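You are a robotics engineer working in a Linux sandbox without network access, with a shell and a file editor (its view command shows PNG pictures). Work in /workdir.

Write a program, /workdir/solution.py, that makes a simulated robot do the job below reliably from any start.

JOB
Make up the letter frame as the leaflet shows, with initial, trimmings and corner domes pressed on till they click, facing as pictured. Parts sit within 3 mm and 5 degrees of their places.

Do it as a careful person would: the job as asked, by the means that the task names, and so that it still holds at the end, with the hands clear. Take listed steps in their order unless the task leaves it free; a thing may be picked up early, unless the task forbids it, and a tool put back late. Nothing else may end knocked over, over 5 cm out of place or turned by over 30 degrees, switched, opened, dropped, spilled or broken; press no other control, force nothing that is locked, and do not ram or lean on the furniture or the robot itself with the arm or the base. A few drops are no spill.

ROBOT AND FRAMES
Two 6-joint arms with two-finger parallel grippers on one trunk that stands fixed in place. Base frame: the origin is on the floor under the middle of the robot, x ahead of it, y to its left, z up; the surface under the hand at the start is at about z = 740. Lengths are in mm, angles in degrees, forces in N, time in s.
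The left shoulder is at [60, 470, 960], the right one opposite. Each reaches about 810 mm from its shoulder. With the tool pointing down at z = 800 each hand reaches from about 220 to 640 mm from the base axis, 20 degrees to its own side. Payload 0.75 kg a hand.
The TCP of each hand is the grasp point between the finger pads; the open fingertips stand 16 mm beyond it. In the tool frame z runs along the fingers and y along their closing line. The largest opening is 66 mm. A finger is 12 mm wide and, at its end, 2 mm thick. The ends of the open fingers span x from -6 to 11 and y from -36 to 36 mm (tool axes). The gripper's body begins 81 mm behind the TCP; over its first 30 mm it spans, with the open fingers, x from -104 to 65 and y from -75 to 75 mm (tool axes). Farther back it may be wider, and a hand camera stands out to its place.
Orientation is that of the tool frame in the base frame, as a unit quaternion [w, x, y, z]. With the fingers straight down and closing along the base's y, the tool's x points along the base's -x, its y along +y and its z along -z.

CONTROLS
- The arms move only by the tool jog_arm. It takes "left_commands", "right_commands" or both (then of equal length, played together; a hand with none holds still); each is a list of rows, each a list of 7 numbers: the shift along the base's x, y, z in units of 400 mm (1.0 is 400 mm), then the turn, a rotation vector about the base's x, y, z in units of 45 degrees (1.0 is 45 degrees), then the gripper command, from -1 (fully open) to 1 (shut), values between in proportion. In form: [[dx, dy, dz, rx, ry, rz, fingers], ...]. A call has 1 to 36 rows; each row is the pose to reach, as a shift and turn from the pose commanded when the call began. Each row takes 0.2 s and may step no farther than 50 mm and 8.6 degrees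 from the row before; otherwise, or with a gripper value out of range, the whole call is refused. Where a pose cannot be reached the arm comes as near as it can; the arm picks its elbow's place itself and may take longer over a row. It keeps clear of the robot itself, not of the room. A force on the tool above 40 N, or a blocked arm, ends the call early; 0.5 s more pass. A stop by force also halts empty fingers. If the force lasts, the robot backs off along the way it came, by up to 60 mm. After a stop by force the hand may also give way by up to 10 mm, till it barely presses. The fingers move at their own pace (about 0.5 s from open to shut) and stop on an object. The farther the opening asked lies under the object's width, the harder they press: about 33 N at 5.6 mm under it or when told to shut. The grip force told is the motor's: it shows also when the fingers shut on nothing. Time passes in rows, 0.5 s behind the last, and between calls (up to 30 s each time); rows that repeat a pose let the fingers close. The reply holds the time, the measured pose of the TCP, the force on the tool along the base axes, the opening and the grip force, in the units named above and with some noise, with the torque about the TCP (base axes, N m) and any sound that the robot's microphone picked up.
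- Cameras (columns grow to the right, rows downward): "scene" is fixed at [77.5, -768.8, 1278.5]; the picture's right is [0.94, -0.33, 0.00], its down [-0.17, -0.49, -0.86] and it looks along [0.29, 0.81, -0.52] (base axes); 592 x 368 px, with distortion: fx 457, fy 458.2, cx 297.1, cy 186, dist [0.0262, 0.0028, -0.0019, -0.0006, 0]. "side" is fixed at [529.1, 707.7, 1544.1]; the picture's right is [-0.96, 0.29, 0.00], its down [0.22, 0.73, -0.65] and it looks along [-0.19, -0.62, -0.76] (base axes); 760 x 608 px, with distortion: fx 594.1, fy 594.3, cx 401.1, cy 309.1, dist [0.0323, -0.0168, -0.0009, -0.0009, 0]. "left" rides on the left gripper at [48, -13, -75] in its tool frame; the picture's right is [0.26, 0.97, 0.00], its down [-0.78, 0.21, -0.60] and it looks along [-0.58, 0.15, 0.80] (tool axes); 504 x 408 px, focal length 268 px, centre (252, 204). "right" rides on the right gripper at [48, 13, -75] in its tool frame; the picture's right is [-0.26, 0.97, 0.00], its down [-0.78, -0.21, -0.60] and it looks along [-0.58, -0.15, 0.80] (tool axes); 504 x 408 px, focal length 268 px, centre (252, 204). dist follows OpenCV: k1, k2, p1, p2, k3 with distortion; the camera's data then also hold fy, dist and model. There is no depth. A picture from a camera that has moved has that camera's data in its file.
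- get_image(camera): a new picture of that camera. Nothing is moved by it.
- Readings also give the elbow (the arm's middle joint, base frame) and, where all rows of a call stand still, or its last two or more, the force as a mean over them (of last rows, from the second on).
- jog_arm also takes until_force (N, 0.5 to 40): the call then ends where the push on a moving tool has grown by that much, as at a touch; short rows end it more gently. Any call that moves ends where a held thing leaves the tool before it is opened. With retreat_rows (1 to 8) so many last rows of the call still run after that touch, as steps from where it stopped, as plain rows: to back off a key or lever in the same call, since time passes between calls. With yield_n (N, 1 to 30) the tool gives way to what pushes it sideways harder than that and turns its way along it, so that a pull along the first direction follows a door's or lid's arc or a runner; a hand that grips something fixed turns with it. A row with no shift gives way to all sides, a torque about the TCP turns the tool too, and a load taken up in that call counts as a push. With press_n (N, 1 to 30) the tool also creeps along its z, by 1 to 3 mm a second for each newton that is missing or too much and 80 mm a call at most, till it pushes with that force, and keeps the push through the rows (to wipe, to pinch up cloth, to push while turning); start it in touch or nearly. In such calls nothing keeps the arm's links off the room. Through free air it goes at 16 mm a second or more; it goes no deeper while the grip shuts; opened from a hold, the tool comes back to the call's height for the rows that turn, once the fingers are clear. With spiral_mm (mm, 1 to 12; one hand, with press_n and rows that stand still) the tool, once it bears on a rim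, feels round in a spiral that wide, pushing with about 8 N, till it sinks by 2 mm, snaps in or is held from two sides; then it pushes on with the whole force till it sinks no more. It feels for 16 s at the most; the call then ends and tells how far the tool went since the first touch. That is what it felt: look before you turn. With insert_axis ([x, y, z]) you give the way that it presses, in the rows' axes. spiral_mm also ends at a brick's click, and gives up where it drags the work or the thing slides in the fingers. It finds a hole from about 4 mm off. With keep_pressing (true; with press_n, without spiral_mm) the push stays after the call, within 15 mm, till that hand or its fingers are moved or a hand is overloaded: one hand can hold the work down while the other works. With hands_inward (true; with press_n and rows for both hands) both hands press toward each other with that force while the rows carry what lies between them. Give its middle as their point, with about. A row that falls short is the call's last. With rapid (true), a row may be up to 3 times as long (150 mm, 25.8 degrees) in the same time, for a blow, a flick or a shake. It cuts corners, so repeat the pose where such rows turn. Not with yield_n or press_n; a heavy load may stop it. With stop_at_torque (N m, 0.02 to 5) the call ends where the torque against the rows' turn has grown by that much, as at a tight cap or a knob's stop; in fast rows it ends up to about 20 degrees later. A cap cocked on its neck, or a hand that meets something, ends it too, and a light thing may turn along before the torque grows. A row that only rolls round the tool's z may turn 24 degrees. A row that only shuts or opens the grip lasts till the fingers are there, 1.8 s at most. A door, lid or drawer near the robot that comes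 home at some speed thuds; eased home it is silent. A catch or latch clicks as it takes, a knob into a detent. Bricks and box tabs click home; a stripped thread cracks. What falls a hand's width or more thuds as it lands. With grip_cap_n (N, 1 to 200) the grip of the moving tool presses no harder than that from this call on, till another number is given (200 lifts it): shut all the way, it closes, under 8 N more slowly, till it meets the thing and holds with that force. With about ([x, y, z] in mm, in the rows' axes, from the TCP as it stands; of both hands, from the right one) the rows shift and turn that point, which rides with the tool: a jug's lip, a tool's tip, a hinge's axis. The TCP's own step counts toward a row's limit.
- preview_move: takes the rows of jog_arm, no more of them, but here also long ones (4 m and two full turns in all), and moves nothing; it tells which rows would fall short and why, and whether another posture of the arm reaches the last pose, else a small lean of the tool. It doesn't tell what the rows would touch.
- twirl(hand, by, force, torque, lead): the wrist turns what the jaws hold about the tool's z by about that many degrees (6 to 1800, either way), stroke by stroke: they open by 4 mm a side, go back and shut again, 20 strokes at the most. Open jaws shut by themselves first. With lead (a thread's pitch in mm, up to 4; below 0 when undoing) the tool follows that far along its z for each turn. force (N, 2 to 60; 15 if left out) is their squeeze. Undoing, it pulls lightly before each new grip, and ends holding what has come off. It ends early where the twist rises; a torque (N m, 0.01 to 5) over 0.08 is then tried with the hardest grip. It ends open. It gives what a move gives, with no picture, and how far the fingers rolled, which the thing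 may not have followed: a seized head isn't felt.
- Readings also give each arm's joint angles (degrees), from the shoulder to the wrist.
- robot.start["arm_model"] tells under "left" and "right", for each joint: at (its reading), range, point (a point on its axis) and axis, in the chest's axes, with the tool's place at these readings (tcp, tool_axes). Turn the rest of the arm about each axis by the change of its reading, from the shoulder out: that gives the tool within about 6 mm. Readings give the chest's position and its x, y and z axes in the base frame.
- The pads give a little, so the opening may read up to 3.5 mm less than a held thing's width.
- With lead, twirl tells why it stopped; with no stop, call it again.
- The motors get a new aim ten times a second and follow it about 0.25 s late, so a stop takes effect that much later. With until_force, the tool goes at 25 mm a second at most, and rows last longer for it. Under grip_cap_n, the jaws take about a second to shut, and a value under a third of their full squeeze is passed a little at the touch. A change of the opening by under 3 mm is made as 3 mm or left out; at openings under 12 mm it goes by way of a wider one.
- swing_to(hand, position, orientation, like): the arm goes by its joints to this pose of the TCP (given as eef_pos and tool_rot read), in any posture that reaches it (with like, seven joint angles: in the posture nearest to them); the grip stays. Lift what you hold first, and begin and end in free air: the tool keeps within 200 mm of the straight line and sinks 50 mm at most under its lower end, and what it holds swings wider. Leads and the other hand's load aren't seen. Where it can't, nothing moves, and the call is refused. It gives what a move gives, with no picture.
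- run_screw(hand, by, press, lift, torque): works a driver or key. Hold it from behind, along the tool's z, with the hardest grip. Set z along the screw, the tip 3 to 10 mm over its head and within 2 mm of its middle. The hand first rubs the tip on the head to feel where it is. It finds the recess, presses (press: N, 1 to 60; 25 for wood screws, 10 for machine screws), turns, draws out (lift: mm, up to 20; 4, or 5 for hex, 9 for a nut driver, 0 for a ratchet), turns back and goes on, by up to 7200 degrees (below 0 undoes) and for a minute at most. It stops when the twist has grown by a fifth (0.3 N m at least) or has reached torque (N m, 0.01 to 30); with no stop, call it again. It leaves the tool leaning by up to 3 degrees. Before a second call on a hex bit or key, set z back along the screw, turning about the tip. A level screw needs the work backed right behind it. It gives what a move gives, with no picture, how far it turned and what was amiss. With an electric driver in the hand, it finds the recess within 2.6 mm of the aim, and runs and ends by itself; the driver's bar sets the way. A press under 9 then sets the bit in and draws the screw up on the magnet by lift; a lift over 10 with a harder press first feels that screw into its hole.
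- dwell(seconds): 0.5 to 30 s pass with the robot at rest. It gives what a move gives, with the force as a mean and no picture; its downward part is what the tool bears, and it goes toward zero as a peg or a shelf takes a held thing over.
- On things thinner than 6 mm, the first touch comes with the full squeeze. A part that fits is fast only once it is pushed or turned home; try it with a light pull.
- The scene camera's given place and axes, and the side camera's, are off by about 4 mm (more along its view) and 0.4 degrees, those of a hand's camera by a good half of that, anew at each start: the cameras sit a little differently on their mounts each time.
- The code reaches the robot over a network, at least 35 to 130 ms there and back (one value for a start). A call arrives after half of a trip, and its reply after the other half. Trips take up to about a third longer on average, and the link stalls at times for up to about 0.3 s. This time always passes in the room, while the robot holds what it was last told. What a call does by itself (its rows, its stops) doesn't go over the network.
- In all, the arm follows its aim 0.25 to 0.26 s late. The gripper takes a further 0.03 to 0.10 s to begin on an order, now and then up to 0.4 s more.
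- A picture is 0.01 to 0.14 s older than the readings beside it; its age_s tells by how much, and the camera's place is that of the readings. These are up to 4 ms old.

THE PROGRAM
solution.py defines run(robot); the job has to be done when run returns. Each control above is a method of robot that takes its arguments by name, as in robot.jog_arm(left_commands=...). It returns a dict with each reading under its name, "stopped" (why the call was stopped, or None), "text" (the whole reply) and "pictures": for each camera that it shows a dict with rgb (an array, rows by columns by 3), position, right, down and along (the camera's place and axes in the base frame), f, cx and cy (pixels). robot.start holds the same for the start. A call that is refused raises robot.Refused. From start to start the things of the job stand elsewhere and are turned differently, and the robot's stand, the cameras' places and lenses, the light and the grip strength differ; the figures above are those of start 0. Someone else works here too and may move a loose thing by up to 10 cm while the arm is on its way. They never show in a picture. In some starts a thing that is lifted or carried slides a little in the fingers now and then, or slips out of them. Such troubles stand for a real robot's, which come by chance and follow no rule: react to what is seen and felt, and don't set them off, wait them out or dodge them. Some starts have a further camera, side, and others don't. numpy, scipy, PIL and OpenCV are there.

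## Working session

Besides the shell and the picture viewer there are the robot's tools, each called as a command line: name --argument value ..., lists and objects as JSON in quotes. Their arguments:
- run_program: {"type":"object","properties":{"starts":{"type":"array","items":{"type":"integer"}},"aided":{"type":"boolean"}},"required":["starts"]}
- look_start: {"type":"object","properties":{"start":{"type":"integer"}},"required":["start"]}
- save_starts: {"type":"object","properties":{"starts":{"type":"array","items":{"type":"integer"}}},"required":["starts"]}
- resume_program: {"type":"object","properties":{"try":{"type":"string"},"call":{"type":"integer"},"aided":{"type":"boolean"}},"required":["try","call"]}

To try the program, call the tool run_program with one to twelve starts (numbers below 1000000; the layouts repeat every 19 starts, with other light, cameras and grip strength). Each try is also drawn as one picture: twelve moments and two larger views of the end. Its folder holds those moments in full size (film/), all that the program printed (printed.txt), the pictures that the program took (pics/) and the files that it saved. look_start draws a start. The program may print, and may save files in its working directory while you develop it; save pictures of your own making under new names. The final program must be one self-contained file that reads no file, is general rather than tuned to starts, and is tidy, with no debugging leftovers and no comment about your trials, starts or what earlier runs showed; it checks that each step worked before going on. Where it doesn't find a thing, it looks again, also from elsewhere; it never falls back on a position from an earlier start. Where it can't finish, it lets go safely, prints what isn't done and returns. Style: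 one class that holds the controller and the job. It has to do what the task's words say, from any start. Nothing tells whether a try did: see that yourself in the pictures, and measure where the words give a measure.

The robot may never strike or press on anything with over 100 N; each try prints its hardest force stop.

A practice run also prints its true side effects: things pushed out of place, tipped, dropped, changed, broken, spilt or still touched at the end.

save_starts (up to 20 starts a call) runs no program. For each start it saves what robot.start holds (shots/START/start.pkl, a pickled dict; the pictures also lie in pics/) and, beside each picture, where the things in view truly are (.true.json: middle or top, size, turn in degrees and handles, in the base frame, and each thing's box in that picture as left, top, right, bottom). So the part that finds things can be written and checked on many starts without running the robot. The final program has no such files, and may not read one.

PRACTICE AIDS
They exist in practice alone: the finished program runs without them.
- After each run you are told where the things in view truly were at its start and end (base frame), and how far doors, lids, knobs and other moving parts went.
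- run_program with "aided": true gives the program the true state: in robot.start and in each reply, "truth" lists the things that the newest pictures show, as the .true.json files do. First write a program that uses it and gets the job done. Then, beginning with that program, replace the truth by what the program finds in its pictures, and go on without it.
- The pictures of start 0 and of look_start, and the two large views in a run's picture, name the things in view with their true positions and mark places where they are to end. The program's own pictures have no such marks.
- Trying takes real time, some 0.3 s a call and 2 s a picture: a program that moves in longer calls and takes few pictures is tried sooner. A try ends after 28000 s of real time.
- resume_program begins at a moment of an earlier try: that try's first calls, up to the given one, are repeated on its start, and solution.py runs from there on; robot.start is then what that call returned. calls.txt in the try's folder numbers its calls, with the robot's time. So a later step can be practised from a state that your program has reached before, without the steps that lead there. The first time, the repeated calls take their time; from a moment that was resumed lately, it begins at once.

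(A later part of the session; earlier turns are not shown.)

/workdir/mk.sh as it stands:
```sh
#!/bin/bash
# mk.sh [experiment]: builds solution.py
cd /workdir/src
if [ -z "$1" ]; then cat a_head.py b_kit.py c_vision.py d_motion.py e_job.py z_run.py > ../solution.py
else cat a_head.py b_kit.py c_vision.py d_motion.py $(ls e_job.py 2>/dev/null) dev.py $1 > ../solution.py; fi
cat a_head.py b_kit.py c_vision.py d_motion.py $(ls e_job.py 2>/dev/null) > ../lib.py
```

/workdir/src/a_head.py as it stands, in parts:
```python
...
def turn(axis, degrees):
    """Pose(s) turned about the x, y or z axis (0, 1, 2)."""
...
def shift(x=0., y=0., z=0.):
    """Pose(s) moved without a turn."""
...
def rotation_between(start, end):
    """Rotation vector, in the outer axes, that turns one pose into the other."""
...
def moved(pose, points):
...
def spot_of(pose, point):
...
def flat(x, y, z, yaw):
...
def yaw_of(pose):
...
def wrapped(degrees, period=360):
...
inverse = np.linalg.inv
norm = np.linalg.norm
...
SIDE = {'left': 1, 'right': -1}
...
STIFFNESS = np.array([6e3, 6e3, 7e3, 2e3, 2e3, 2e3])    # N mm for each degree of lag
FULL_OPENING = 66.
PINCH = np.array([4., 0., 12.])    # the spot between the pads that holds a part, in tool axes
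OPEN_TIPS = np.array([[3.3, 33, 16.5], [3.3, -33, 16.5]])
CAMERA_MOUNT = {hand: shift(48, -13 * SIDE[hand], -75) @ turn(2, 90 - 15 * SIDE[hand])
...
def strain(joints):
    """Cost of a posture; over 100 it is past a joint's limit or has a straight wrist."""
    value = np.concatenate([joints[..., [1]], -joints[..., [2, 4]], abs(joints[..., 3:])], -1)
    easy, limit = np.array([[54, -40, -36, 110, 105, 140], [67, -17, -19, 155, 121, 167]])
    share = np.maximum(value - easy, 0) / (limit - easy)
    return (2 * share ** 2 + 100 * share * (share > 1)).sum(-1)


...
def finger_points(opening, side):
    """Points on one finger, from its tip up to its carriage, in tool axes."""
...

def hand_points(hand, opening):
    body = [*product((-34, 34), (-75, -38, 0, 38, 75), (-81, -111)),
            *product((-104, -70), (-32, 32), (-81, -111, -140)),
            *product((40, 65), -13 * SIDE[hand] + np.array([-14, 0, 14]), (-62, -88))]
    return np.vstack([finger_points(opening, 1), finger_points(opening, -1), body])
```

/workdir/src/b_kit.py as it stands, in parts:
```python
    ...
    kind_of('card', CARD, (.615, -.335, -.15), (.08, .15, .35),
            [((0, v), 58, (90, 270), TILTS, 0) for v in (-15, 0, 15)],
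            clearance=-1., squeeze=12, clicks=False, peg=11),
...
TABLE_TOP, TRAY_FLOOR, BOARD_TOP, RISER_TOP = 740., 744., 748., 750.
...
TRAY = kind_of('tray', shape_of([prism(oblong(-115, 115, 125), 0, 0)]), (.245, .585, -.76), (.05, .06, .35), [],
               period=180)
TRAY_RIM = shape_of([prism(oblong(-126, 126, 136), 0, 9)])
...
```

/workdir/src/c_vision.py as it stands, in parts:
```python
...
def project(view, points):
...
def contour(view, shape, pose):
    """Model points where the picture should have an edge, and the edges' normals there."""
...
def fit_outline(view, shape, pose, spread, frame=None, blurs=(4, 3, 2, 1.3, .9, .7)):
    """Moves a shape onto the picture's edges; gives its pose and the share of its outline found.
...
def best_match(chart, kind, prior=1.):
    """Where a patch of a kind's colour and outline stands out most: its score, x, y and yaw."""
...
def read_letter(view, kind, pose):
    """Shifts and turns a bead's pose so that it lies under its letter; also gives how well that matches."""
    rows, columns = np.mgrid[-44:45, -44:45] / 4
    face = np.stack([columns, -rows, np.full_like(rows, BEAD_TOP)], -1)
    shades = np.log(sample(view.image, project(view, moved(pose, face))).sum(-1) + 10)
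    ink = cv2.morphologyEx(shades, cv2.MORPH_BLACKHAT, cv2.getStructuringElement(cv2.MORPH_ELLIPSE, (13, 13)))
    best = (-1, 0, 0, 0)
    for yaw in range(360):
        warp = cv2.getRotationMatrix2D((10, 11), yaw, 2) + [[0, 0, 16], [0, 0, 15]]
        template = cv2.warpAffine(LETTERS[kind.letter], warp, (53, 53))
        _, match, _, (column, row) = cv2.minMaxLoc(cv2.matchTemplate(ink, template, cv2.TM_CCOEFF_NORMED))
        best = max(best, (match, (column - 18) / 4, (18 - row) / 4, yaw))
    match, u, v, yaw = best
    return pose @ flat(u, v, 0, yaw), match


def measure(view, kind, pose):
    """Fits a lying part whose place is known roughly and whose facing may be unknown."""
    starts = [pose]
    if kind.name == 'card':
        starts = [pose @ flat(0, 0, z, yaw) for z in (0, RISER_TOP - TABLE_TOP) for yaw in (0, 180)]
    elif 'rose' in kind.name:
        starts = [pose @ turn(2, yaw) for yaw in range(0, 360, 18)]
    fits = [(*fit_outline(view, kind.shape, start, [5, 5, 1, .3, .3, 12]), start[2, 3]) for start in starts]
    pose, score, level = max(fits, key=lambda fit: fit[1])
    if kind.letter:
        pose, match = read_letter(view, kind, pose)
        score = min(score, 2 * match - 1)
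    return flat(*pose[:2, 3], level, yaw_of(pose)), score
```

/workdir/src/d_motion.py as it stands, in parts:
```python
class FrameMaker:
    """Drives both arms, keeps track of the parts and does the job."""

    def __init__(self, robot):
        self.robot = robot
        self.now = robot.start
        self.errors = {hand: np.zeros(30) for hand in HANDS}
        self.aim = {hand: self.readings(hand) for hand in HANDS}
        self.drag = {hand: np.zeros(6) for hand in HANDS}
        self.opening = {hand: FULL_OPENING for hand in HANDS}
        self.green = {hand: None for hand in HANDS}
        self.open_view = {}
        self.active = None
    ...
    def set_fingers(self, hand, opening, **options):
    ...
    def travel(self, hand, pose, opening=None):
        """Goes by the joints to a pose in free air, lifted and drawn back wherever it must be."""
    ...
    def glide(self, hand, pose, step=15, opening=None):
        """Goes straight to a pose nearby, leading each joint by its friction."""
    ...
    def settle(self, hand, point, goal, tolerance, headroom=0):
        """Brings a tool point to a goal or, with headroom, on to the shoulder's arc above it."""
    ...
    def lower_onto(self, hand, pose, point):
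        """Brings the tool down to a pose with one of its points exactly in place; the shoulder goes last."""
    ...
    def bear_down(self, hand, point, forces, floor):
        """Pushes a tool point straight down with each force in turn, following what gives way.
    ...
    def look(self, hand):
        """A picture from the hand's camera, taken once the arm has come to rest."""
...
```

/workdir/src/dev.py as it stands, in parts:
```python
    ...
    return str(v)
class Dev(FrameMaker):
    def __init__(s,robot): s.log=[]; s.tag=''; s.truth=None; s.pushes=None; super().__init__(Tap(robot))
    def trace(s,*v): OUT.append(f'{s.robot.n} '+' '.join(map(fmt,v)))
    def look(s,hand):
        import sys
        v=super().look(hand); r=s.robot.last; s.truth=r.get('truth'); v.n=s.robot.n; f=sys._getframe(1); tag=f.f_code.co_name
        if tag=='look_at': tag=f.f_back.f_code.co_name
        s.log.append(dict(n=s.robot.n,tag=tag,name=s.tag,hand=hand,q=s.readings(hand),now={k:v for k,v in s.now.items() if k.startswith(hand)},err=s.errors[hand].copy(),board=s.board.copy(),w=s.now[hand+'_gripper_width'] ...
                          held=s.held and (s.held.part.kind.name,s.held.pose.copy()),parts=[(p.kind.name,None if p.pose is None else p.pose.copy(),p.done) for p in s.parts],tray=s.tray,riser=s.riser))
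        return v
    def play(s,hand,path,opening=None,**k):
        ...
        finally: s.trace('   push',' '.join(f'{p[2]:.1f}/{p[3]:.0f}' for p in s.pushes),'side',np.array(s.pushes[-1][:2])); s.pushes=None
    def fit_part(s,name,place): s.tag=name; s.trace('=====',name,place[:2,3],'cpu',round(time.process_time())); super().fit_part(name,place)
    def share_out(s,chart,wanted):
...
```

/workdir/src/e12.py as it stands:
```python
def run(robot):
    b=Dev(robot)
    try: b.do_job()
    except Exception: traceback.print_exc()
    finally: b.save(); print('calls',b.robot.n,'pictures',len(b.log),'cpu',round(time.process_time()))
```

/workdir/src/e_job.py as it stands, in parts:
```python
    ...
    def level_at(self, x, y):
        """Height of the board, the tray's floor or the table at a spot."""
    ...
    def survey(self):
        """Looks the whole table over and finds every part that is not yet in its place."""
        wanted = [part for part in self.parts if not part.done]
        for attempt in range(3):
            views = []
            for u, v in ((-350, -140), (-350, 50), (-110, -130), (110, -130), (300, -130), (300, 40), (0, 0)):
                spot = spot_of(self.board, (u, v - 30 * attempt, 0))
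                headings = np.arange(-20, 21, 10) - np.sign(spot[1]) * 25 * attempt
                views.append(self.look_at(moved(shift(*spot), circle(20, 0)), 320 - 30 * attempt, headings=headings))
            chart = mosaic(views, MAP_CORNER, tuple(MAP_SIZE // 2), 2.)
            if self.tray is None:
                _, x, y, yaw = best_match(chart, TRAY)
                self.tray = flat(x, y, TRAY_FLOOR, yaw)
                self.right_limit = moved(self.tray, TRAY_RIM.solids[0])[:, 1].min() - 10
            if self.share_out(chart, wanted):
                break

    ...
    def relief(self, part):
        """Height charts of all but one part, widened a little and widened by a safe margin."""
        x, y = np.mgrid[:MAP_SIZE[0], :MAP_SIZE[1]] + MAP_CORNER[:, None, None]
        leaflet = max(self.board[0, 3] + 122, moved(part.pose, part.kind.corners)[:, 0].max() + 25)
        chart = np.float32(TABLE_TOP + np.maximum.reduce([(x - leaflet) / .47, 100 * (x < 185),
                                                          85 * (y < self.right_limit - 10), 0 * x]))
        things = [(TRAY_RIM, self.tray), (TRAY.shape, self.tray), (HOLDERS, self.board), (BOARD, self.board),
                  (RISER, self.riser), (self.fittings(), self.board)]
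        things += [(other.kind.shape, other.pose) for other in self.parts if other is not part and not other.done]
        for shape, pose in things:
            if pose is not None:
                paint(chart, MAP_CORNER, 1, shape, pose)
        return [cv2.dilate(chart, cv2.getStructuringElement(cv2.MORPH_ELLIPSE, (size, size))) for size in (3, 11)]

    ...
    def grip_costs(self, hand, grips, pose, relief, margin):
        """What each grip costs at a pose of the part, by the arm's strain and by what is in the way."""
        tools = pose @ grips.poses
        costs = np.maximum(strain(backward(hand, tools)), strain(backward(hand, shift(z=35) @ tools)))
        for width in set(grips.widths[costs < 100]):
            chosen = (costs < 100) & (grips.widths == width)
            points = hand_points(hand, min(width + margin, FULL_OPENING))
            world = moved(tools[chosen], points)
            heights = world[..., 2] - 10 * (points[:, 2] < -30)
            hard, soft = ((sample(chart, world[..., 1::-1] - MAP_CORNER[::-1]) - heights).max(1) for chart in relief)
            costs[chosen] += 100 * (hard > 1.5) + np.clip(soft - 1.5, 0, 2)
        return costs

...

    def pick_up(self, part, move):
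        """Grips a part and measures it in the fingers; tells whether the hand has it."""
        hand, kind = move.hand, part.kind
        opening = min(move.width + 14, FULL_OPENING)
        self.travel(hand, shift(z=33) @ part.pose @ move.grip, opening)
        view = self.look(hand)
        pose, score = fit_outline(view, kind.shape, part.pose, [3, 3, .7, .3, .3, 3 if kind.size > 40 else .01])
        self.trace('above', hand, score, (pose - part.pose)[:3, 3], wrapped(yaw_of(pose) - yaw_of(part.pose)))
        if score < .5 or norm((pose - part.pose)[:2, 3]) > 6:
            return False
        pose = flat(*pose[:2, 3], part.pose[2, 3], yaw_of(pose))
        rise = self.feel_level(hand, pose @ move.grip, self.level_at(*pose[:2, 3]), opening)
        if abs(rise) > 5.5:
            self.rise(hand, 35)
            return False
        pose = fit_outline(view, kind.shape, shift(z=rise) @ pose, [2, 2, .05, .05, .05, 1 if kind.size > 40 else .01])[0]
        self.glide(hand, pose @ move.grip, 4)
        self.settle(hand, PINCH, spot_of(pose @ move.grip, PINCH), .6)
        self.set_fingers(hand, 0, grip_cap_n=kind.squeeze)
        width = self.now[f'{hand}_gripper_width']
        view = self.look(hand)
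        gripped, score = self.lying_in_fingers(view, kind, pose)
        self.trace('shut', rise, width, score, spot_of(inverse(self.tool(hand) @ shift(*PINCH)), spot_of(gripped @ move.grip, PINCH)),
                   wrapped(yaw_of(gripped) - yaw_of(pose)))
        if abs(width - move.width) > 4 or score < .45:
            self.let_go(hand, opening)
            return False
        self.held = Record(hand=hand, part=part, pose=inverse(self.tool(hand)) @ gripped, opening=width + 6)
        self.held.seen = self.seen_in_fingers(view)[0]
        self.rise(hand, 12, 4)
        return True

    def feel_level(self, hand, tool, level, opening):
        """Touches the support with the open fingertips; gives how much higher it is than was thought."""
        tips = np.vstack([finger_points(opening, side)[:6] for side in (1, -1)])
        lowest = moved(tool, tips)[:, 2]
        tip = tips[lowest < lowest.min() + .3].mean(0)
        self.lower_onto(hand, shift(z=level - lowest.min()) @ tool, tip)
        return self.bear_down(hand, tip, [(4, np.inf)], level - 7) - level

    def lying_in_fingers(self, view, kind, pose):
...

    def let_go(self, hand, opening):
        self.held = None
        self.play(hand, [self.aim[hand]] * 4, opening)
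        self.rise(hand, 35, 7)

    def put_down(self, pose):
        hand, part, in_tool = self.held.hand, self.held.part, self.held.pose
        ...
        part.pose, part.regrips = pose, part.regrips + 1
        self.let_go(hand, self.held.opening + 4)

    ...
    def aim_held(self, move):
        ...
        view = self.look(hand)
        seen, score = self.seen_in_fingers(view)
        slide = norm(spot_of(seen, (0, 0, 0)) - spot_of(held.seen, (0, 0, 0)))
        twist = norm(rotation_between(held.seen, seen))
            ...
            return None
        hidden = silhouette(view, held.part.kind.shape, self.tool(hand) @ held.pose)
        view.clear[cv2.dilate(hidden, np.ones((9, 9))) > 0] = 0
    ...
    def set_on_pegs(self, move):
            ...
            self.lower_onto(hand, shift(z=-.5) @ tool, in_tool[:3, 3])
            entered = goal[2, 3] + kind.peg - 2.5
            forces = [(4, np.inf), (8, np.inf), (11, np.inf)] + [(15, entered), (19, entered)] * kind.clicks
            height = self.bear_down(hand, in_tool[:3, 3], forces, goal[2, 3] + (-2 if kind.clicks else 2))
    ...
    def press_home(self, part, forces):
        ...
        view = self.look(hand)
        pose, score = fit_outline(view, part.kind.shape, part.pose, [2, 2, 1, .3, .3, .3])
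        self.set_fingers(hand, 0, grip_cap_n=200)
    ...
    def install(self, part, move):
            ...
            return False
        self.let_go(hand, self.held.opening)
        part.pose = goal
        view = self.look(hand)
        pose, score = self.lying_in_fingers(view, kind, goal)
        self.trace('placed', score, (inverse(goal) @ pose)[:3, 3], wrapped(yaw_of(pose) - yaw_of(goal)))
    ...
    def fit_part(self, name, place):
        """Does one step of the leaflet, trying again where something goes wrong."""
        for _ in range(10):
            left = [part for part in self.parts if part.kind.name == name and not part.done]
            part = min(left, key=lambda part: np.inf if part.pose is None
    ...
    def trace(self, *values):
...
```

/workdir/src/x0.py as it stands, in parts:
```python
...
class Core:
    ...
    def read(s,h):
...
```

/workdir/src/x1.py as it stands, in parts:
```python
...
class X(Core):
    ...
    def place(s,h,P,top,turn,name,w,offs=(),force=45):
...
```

View /workdir/v/a.png

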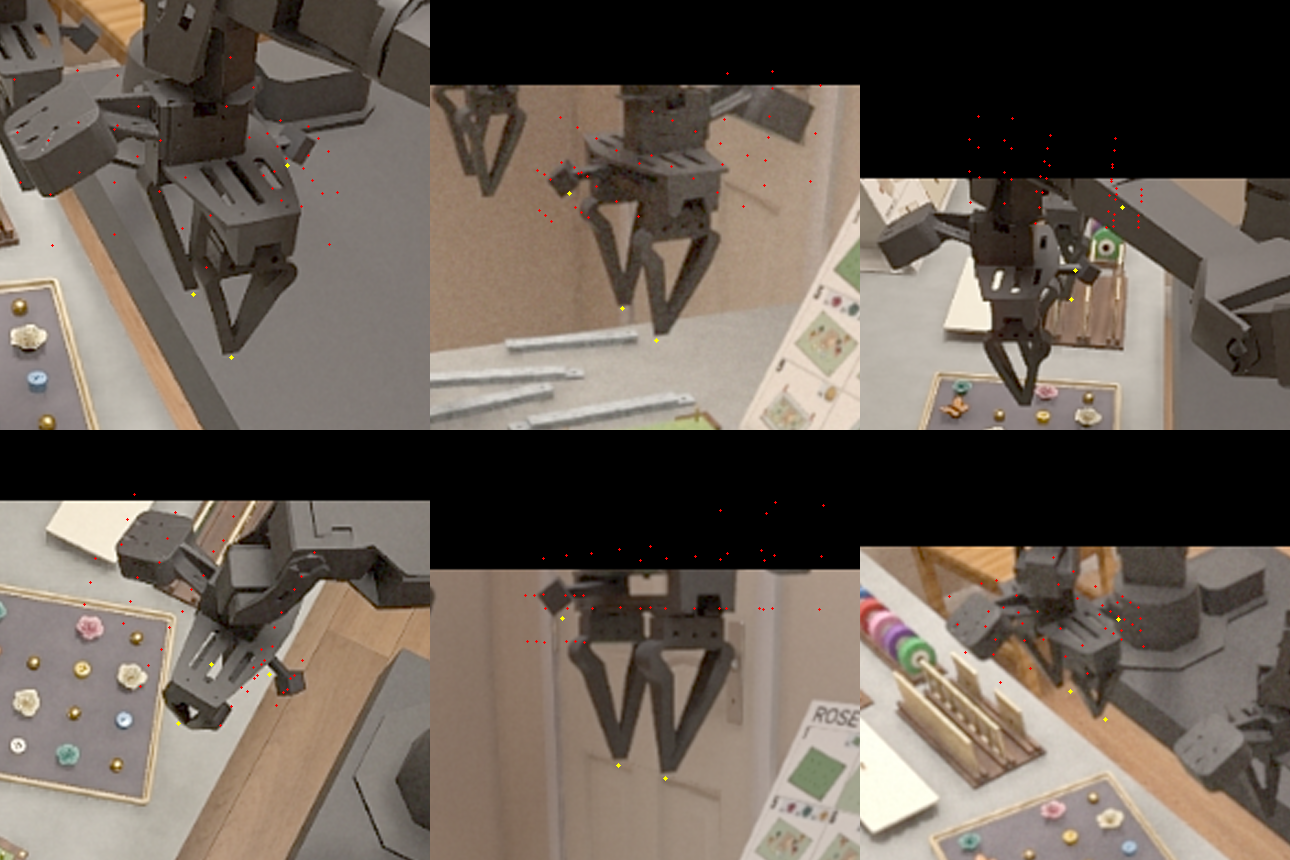

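```bash
cd /workdir; python3 - <<'E'
p='src/a_head.py'; s=open(p).read()
a=s.index('def hand_points')
s=s[:a]+'''def hand_points(hand, opening):
    """Points on the fingers, the gripper's body, the block on its back and the camera."""
    body = [*product((-34, 34), (-75, -38, 0, 38, 75), (-81, -111)), *product((-104, -70), (-32, 32), (-95, -140))]
    camera = [(x, y - 13 * SIDE[hand], z) for x, z in ((55, -69), (65, -83), (41, -80)) for y in (-11, 0, 11)]
    return np.vstack([finger_points(opening, 1), finger_points(opening, -1), body, camera])
'''
s=s.replace("[[54, -40, -36, 110, 105, 140], [67, -17, -19, 155, 121, 167]]","[[54, -40, -36, 110, 105, 140], [68.5, -17, -14, 155, 121, 167]]")
s=s.replace("return (2 * share ** 2 + 100 * share * (share > 1)).sum(-1)","return (2 * share ** 2 + 6 * share ** 12 * (share <= 1) + 100 * share * (share > 1)).sum(-1)")
open(p,'w').write(s)
p='src/b_kit.py'; s=open(p).read()
s=s.replace("for v in (-15, 0, 15)],","for v in range(-30, 31, 15)],")
open(p,'w').write(s)
p='src/e_job.py'; s=open(p).read()
s=s.replace("100 * (x < 185)","95 * (x < 177)").replace("- 10 * (points[:, 2] < -30)","- 5 * (points[:, 2] < -30)")
open(p,'w').write(s)
E
./mk.sh e12.py; (python3 plans.py 0 1 2 3 4 5 6 7 8 9 > p1.txt & python3 plans.py 10 11 12 13 14 15 16 17 18 > p2.txt; wait); cat p1.txt p2.txt
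```

```text
 0  c:L0 i:L0 yb:R30 wb:R20 bb:R20 lr:R25 sr:R20 mr:R10 sr:R0>L0 lr:R35 b:R0>L0 ls:R15>L30 lm:L-10 lm:L-5 sm:L-5 sm:L-20l4 cd:L30 cd:R20 cd:R40 cd:R-5 2s
 1  c:L10 i:L0 yb:R35 wb:R30 bb:R25 lr:R30 sr:R30 mr:R15 sr:R5>L0 lr:R0>L0 b:R-5>L10 ls:R20>L35 lm:L20 lm:L0 sm:L0 sm:L0>R25 cd:L40 cd:R30 cd:R0>L0 cd:R0 3s
 2  c:L20 i:L25 yb:R40 wb:R35 bb:R30 lr:R40 sr:R35 mr:R20 sr:R0>L10 lr:R0>L0 b:R0>L25 ls:R15>L35 lm:L35l4(8) lm:L0 sm:L5 sm:R30 cd:R0>L20 cd:R35 cd:R0>L0 cd:R10 3s
 3  c:L5 i:L0 yb:R30 wb:R20 bb:R15 lr:R25 sr:R20 mr:R-10 sr:R0>L0 lr:R35 b:R0>L0 ls:R15>L30 lm:L-10 lm:L0 sm:L0 sm:L-25l4 cd:L20 cd:R20 cd:R40 cd:R-5 2s
 4  c:L25 i:L25 yb:R45 wb:R35 bb:R30 lr:R40 sr:R35 mr:R20 sr:R0>L10 lr:R0>L0 b:R0>L30 ls:R15>L35 lm:L30l8(12) lm:L-5 sm:L5 sm:L15>R35 cd:R0>L20 cd:R40 cd:R0>L0 cd:R10 3s
 5  c:R20 i:R-25 yb:R15 wb:R10 bb:R5 lr:R15 sr:R10 mr:R5 sr:R5>R25 lr:R25 b:R55(123) ls:R15 lm:L20>R35l4(10) lm:L25 sm:L25 sm:L20>R20 cd:R0>L40 cd:R20 cd:R20 cd:R0 2s
 6  c:L-20 i:L5 yb:R25 wb:R15 bb:R10 lr:R20 sr:R15 mr:R5 sr:R0>L0 lr:R30 b:R0>L0 ls:R15>L30 lm:L-10 lm:L-5 sm:L-5 sm:L-20 cd:L40 cd:R15 cd:R35 cd:R5 2s
 7  c:L10 i:L10 yb:R35 wb:R30 bb:R25 lr:R40 sr:R30 mr:R15 sr:R0>L0 lr:R0>L0 b:R0>L10 ls:R15>L35 lm:L-15l-4 lm:L0 sm:L0 sm:L-25 cd:L45 cd:R30 cd:R0>L0 cd:R5 3s
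 8  c:L-15 i:R0>L25 yb:R25 wb:R20 bb:R15 lr:R25 sr:R20 mr:R-10 sr:R0>L10 lr:R30 b:R0>L20 ls:R15>L35 lm:L35l4 lm:L5 sm:L0 sm:L-5>R15 cd:R0>L15 cd:R20 cd:R35 cd:R-5 3s
 9  c:L-10 i:L-5 yb:R35 wb:R30 bb:R25 lr:R40 sr:R25 mr:R15 sr:R0>L0 lr:R45 b:R0>L10 ls:R15>L35 lm:L-20 lm:L0 sm:L0 sm:L-5>R25 cd:L30 cd:R30 cd:R0>L0 cd:R-5 2s
10  c:L10 i:L10 yb:R35 wb:R30 bb:R20 lr:R35 sr:R25 mr:R-10 sr:R0>L0 lr:R0>L0 b:R0>L-5 ls:R15>L35 lm:L-15 lm:L0 sm:L5 sm:L0>R20 cd:L40 cd:R30 cd:R0>L0 cd:R5 3s
11  c:L0>(112) i:R0>(129) yb:R40 wb:R35 bb:R30 lr:R45 sr:R35 mr:R0>R25 sr:R15>L30 lr:R0>L20 b:R25>L45 ls:R35>L45(8) lm:L35l24(173) lm:L20 sm:L-15 sm:L5>R35 cd:R0>L40 cd:R45 cd:R10>L5 cd:R10 3s
12  c:R10 i:R15 yb:R-5 wb:R0 bb:R5 lr:R5 sr:R0 mr:R5 sr:R-15 lr:R15 b:R35 ls:R25 lm:L-25 lm:L-5 sm:L0 sm:L-5>R0 cd:R40 cd:R5 cd:R15 cd:R10 1s
13  c:R10 i:R20 yb:R10 wb:R0 bb:R5 lr:R5 sr:R0 mr:R5 sr:R20 lr:R15 b:R40 ls:R15 lm:L30 lm:L5 sm:L0 sm:L-5>R5 cd:R45 cd:R5 cd:R20 cd:R-5 1s
14  c:L0>L35 i:R0>L40 yb:R30 wb:R25 bb:R20 lr:R30 sr:R25 mr:R-10 sr:R0>L20 lr:R35 b:R0>L30 ls:R20>L40 lm:L40l-12(19) lm:L-10 sm:L10 sm:L0>R25 cd:R0>L30 cd:R30 cd:R40 cd:R0 2s
15  c:L30 i:L40 yb:R30 wb:R25 bb:R20 lr:R35 sr:R30 mr:R-10 sr:R0>L20 lr:R0>L10 b:R5>L30 ls:R20>L40 lm:L0>L40l-12(19) lm:L-10 sm:L-5 sm:L5>R25 cd:R0>L30 cd:R30 cd:R45 cd:R0 2s
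16  c:R30 i:R45 yb:R25 wb:R20 bb:R15 lr:R25 sr:R20 mr:R10 sr:R10>L25 lr:R30 b:R0>L40 ls:R15>L40 lm:L10>R35l12(16) lm:L-15 sm:L-10 sm:L0>R15 cd:R0>L30 cd:R25 cd:R30 cd:R0 2s
17  c:L5 i:L5 yb:R0>L0 wb:L30 bb:L30 lr:R45 sr:L25 mr:R0>L10 sr:R0>L0 lr:R0>L0 b:R0>L0 ls:L40 lm:L-15 lm:L0 sm:L0 sm:L-25 cd:L15 cd:R40 cd:L35 cd:R15 4s
18  c:L0>L30 i:L35 yb:R0>L15 wb:R0>L20 bb:R40 lr:R0>(114) sr:R0>L40 mr:R0>L35 sr:R0>L20 lr:R10>L10 b:R-5>L30 ls:R25>L40 lm:L30l20(38) lm:L-10 sm:L-10 sm:L0>R35 cd:R0>L30 cd:R55(131) cd:R10>L5 cd:R20 5s
```

```bash
cd /workdir; python3 - <<'E'
p='src/c_vision.py'; s=open(p).read()
a=s.index('def measure')
s=s[:a]+'''def locate(view, kind, pose, spread, frame=None):
    """Sharpens a part's pose by its letter or else by its outline; also gives a score up to 1."""
    if kind.letter:
        return read_letter(view, kind, pose)
    starts = shift([0, 1.5, -1.5, 0, 0], [0, 0, 0, 1.5, -1.5]) @ pose
    return max((fit_outline(view, kind.shape, start, spread, frame) for start in starts), key=lambda fit: fit[1])


def apart(view, shape, pose, other):
    """By how many pixels the outlines of a shape in two poses differ."""
    points, normals = contour(view, shape, pose)
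    gaps = ((project(view, moved(other, points)) - project(view, moved(pose, points))) * normals).sum(1)
    return np.percentile(abs(gaps), 85) if len(gaps) else 0.


def measure(view, kind, pose):
    """Fits a lying part whose place is known roughly and whose facing may be unknown."""
    starts = [pose]
    if kind.name == 'card':
        starts = [pose @ flat(0, 0, z, yaw) for z in (0, RISER_TOP - TABLE_TOP) for yaw in (0, 180)]
    elif 'rose' in kind.name:
        starts = [pose @ turn(2, yaw) for yaw in range(0, 360, 18)]
    fits = [(*fit_outline(view, kind.shape, start, [5, 5, 1, .3, .3, 12]), start[2, 3]) for start in starts]
    pose, score, level = max(fits, key=lambda fit: fit[1])
    if kind.letter:
        pose, score = read_letter(view, kind, pose)
    return flat(*pose[:2, 3], level, yaw_of(pose)), score
'''
s=s.replace("    return pose @ flat(u, v, 0, yaw), match\n","    return pose @ flat(u, v, 0, yaw), 3 * match - 2\n")
s=s.replace("also gives how well that matches.","also gives a score up to 1.")
open(p,'w').write(s)

p='src/e_job.py'; s=open(p).read()
a=s.index('    def pick_up'); b=s.index('    def let_go')
s=s[:a]+'''    def pick_up(self, part, move):
        """Grips a part and measures it in the fingers; tells whether the hand has it."""
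        hand, kind = move.hand, part.kind
        opening, turning = min(move.width + 14, FULL_OPENING), 3 if kind.period else .01
        self.travel(hand, shift(z=33) @ part.pose @ move.grip, opening)
        view = self.look(hand)
        pose, score = locate(view, kind, part.pose, [3, 3, .3, .3, .3, turning])
        self.trace('above', hand, score, (pose - part.pose)[:3, 3], wrapped(yaw_of(pose) - yaw_of(part.pose)))
        if score < .45 or norm((pose - part.pose)[:2, 3]) > 8:
            return False
        pose = flat(*pose[:2, 3], part.pose[2, 3], yaw_of(pose))
        rise = self.feel_level(hand, pose @ move.grip, self.level_at(*pose[:2, 3]), opening)
        if abs(rise) > 5.5:
            self.rise(hand, 35)
            return False
        pose = locate(view, kind, shift(z=rise) @ pose, [2, 2, .05, .05, .05, turning])[0]
        self.glide(hand, pose @ move.grip, 4)
        self.settle(hand, PINCH, spot_of(pose @ move.grip, PINCH), .6)
        self.set_fingers(hand, 0, grip_cap_n=kind.squeeze)
        view = self.look(hand)
        tool, width = self.tool(hand), self.now[f'{hand}_gripper_width']
        centred = tool @ shift(y=-(inverse(tool) @ pose @ move.grip)[1, 3]) @ inverse(tool) @ pose
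        gripped, score = locate(view, kind, centred, [1.5, 1.5, .4, .1, .1, turning])
        self.trace('shut', rise, width, score, (inverse(tool) @ (gripped - centred))[:3, 3], wrapped(yaw_of(gripped) - yaw_of(pose)))
        if abs(width - move.width) > 4 or score < .3:
            self.let_go(hand, opening)
            return False
        self.held = Record(hand=hand, part=part, pose=inverse(tool) @ gripped, width=width)
        self.held.seen = self.seen_in_fingers(view)[0]
        self.rise(hand, 12, 4)
        return True

    def feel_level(self, hand, tool, level, opening):
        """Touches the support with the open fingertips; gives how much higher it is than was thought."""
        tips = np.vstack([finger_points(opening, side)[:6] for side in (1, -1)])
        lowest = moved(tool, tips)[:, 2]
        tip = tips[lowest < lowest.min() + .3].mean(0)
        self.lower_onto(hand, shift(z=level - lowest.min()) @ tool, tip)
        return self.bear_down(hand, tip, [(4, np.inf)], level - 7) + TOUCH_GIVE - level

    def seen_in_fingers(self, view):
        """The held part's pose in the tool, allowing for its sliding and turning between the pads."""
        tool = self.tool(self.held.hand)
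        pose, score = locate(view, self.held.part.kind, tool @ self.held.pose, [2, .2, 1, .3, 3, .3], tool @ shift(*PINCH))
        return inverse(tool) @ pose, score

'''+s[b:]
s=s.replace("self.held.opening + 4","self.held.width + 10").replace("self.held.opening)","self.held.width + 6)")
a=s.index('        slide = norm(spot_of(seen'); b=s.index('        hidden = silhouette')
s=s[:a]+'''        slide = apart(view, held.part.kind.shape, self.tool(hand) @ held.seen, self.tool(hand) @ seen)
        self.trace('hover', score, 'px', slide, (seen - held.seen)[:3, 3], rotation_between(held.seen, seen), self.now[f'{hand}_gripper_width'])
        if score < .3 or slide > 3.5:
            return None
'''+s[b:]
s=s.replace("pose, score = self.lying_in_fingers(view, kind, goal)","pose, score = locate(view, kind, goal, [2, 2, .1, .1, .1, 5 if kind.period else .01])")
s=s.replace("pose, score = fit_outline(view, part.kind.shape, part.pose, [2, 2, 1, .3, .3, .3])","pose, score = locate(view, part.kind, part.pose, [2, 2, .3, .3, .3, 3])")
s=s.replace('''            if self.tray is None:
                _, x, y, yaw = best_match(chart, TRAY)
                self.tray = flat(x, y, TRAY_FLOOR, yaw)
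                self.right_limit = moved(self.tray, TRAY_RIM.solids[0])[:, 1].min() - 10
''','''            _, x, y, yaw = best_match(chart, TRAY)
            self.tray = flat(x, y, TRAY_FLOOR, yaw)
            self.right_limit = moved(self.tray, TRAY_RIM.solids[0])[:, 1].min() - 10
''')
s=s.replace("[(15, entered), (19, entered)] * kind.clicks","[(14, entered), (17, entered)] * kind.clicks").replace("entered = goal[2, 3] + kind.peg - 2.5","entered = goal[2, 3] + kind.peg - 3")
s=s.replace("for _ in range(10):\n            left","for _ in range(self.TRIES):\n            left")
open(p,'w').write(s)
p='src/a_head.py'; s=open(p).read()
s=s.replace("FULL_OPENING = 66.\n","FULL_OPENING = 66.\nTOUCH_GIVE = .7    # how far the fingertips seem to sink into what they touch\n")
open(p,'w').write(s)
p='src/d_motion.py'; s=open(p).read()
s=s.replace('''and does the job."""
''','''and does the job."""

    TRIES = 10    # picks for one step
''')
open(p,'w').write(s)
p='src/dev.py'; s=open(p).read()
s=s.replace("class Dev(FrameMaker):\n","class Dev(FrameMaker):\n    TRIES=5\n")
s=s.replace("s.trace('=====',name,place[:2,3],'cpu',round(time.process_time())); super().fit_part(name,place)","""s.trace('=====',name,place[:2,3],'cpu',round(time.process_time())); s.fit2(name,place)
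    def fit2(s,name,place):
        try: super().fit_part(name,place)
        except RuntimeError as e:
            s.trace('FAILED',e); print('FAILED',e); s.fails=getattr(s,'fails',0)+1
            if s.fails>2: raise""")
open(p,'w').write(s)
E
./mk.sh e12.py; python3 -c "import solution"
```

```text
(no output)
```

run_program --starts '[38,33]' --aided true

```text
start 38: the program ran to its end; ended at 3336 s after 2039 calls; force stops 0; side effects: none; picture: runs/020_start38/film.png
truly, at the start (base frame, mm): long moulding middle [425.0, 238.0, 746.0], turned 1.0 degrees; short moulding middle [295.0, 308.0, 746.0], turned 7.0 degrees; long moulding middle [326.0, 381.0, 746.0], turned 168.0 degrees; short moulding middle [455.0, 456.0, 746.0], turned -8.0 degrees; mount card middle [265.0, 158.0, 752.0], turned -4.0 degrees; dotted initial middle [283.0, -49.0, 746.0], turned -108.0 degrees; corner dome middle [298.0, -162.0, 751.0], turned -97.0 degrees; corner dome middle [277.0, -335.0, 751.0], turned -97.0 degrees; corner dome middle [351.0, -227.0, 751.0], turned -97.0 degrees; corner dome middle [404.0, -292.0, 751.0], turned -97.0 degrees; large rose middle [411.0, -234.0, 755.0], turned -97.0 degrees; large rose middle [284.0, -277.0, 755.0], turned -27.0 degrees; small rose middle [358.0, -169.0, 753.0], turned -67.0 degrees; small rose middle [456.0, -356.0, 753.0], turned 43.0 degrees; medium rose middle [337.0, -342.0, 754.0], turned -87.0 degrees; leaf sprig middle [484.0, -191.0, 753.0], turned -47.0 degrees
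truly, at the end (base frame, mm): long moulding middle [518.0, 70.0, 754.0], turned 90.0 degrees; short moulding middle [438.0, 175.0, 754.0], turned 0.0 degrees; long moulding middle [359.0, 71.0, 754.0], turned -90.0 degrees; short moulding middle [439.0, -26.0, 757.0], turned -175.0 degrees; mount card middle [456.0, 71.0, 750.0], turned -90.0 degrees; dotted initial middle [456.0, 70.0, 758.0], turned -90.0 degrees; corner dome middle [517.0, 175.0, 767.0], turned -4.0 degrees; corner dome middle [360.0, -34.0, 767.0], turned 166.0 degrees; corner dome middle [518.0, -36.0, 770.0], turned 173.0 degrees; corner dome middle [359.0, 174.0, 767.0], turned -125.0 degrees; large rose middle [481.0, 4.0, 759.0], turned -76.0 degrees; large rose middle [395.0, 137.0, 759.0], turned -90.0 degrees; small rose middle [446.0, 20.0, 757.0], turned -91.0 degrees; small rose middle [434.0, 122.0, 757.0], turned -87.0 degrees; medium rose middle [420.0, -4.0, 758.0], turned -90.0 degrees; leaf sprig middle [388.0, 2.0, 757.0], turned -94.0 degrees
the left arm was stopped: stopped in row 32 (left hand): the held thing left the tool; the commanded pose is now the measured one
FAILED the yellow bead would not go on
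FAILED the corner dome would not go on
Not done: yellow bead, corner dome
calls 2039 pictures 253 cpu 108

start 33: the program ran to its end; ended at 3055 s after 2033 calls; force stops 0; side effects: none; picture: runs/020_start33/film.png
truly, at the start (base frame, mm): long moulding middle [550.0, 198.0, 746.0], turned -174.0 degrees; short moulding middle [473.0, 252.0, 746.0], turned 4.0 degrees; long moulding middle [430.0, 303.0, 746.0], turned 1.0 degrees; short moulding middle [510.0, 343.0, 746.0], turned 0.0 degrees; mount card middle [361.0, 96.0, 752.0], turned 25.0 degrees; dotted initial middle [383.0, -43.0, 746.0], turned -8.0 degrees; corner dome middle [412.0, -188.0, 751.0], turned -90.0 degrees; corner dome middle [411.0, -362.0, 751.0], turned -90.0 degrees; corner dome middle [472.0, -246.0, 751.0], turned -90.0 degrees; corner dome middle [531.0, -305.0, 751.0], turned -90.0 degrees; large rose middle [532.0, -247.0, 755.0], turned -90.0 degrees; large rose middle [411.0, -304.0, 755.0], turned -20.0 degrees; small rose middle [472.0, -188.0, 753.0], turned -60.0 degrees; small rose middle [591.0, -363.0, 753.0], turned 50.0 degrees; medium rose middle [471.0, -362.0, 754.0], turned -80.0 degrees; leaf sprig middle [600.0, -195.0, 753.0], turned -40.0 degrees
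truly, at the end (base frame, mm): long moulding middle [617.0, 20.0, 754.0], turned 90.0 degrees; short moulding middle [539.0, 123.0, 754.0], turned 0.0 degrees; long moulding middle [459.0, 20.0, 754.0], turned 90.0 degrees; short moulding middle [538.0, -84.0, 754.0], turned 180.0 degrees; mount card middle [557.0, 19.0, 750.0], turned -90.0 degrees; dotted initial middle [556.0, 19.0, 758.0], turned -90.0 degrees; corner dome middle [617.0, 124.0, 767.0], turned 147.0 degrees; corner dome middle [459.0, -84.0, 767.0], turned 175.0 degrees; corner dome middle [617.0, -84.0, 767.0], turned 167.0 degrees; corner dome middle [459.0, 124.0, 767.0], turned 19.0 degrees; large rose middle [581.0, -47.0, 759.0], turned -90.0 degrees; large rose middle [495.0, 87.0, 759.0], turned -87.0 degrees; small rose middle [546.0, -30.0, 757.0], turned -90.0 degrees; small rose middle [534.0, 72.0, 757.0], turned -87.0 degrees; leaf sprig middle [488.0, -49.0, 757.0], turned -90.0 degrees; paper butterfly middle [593.0, -305.0, 752.0], turned -125.0 degrees
FAILED the butterfly would not go on
Not done: butterfly
calls 2033 pictures 229 cpu 111
```

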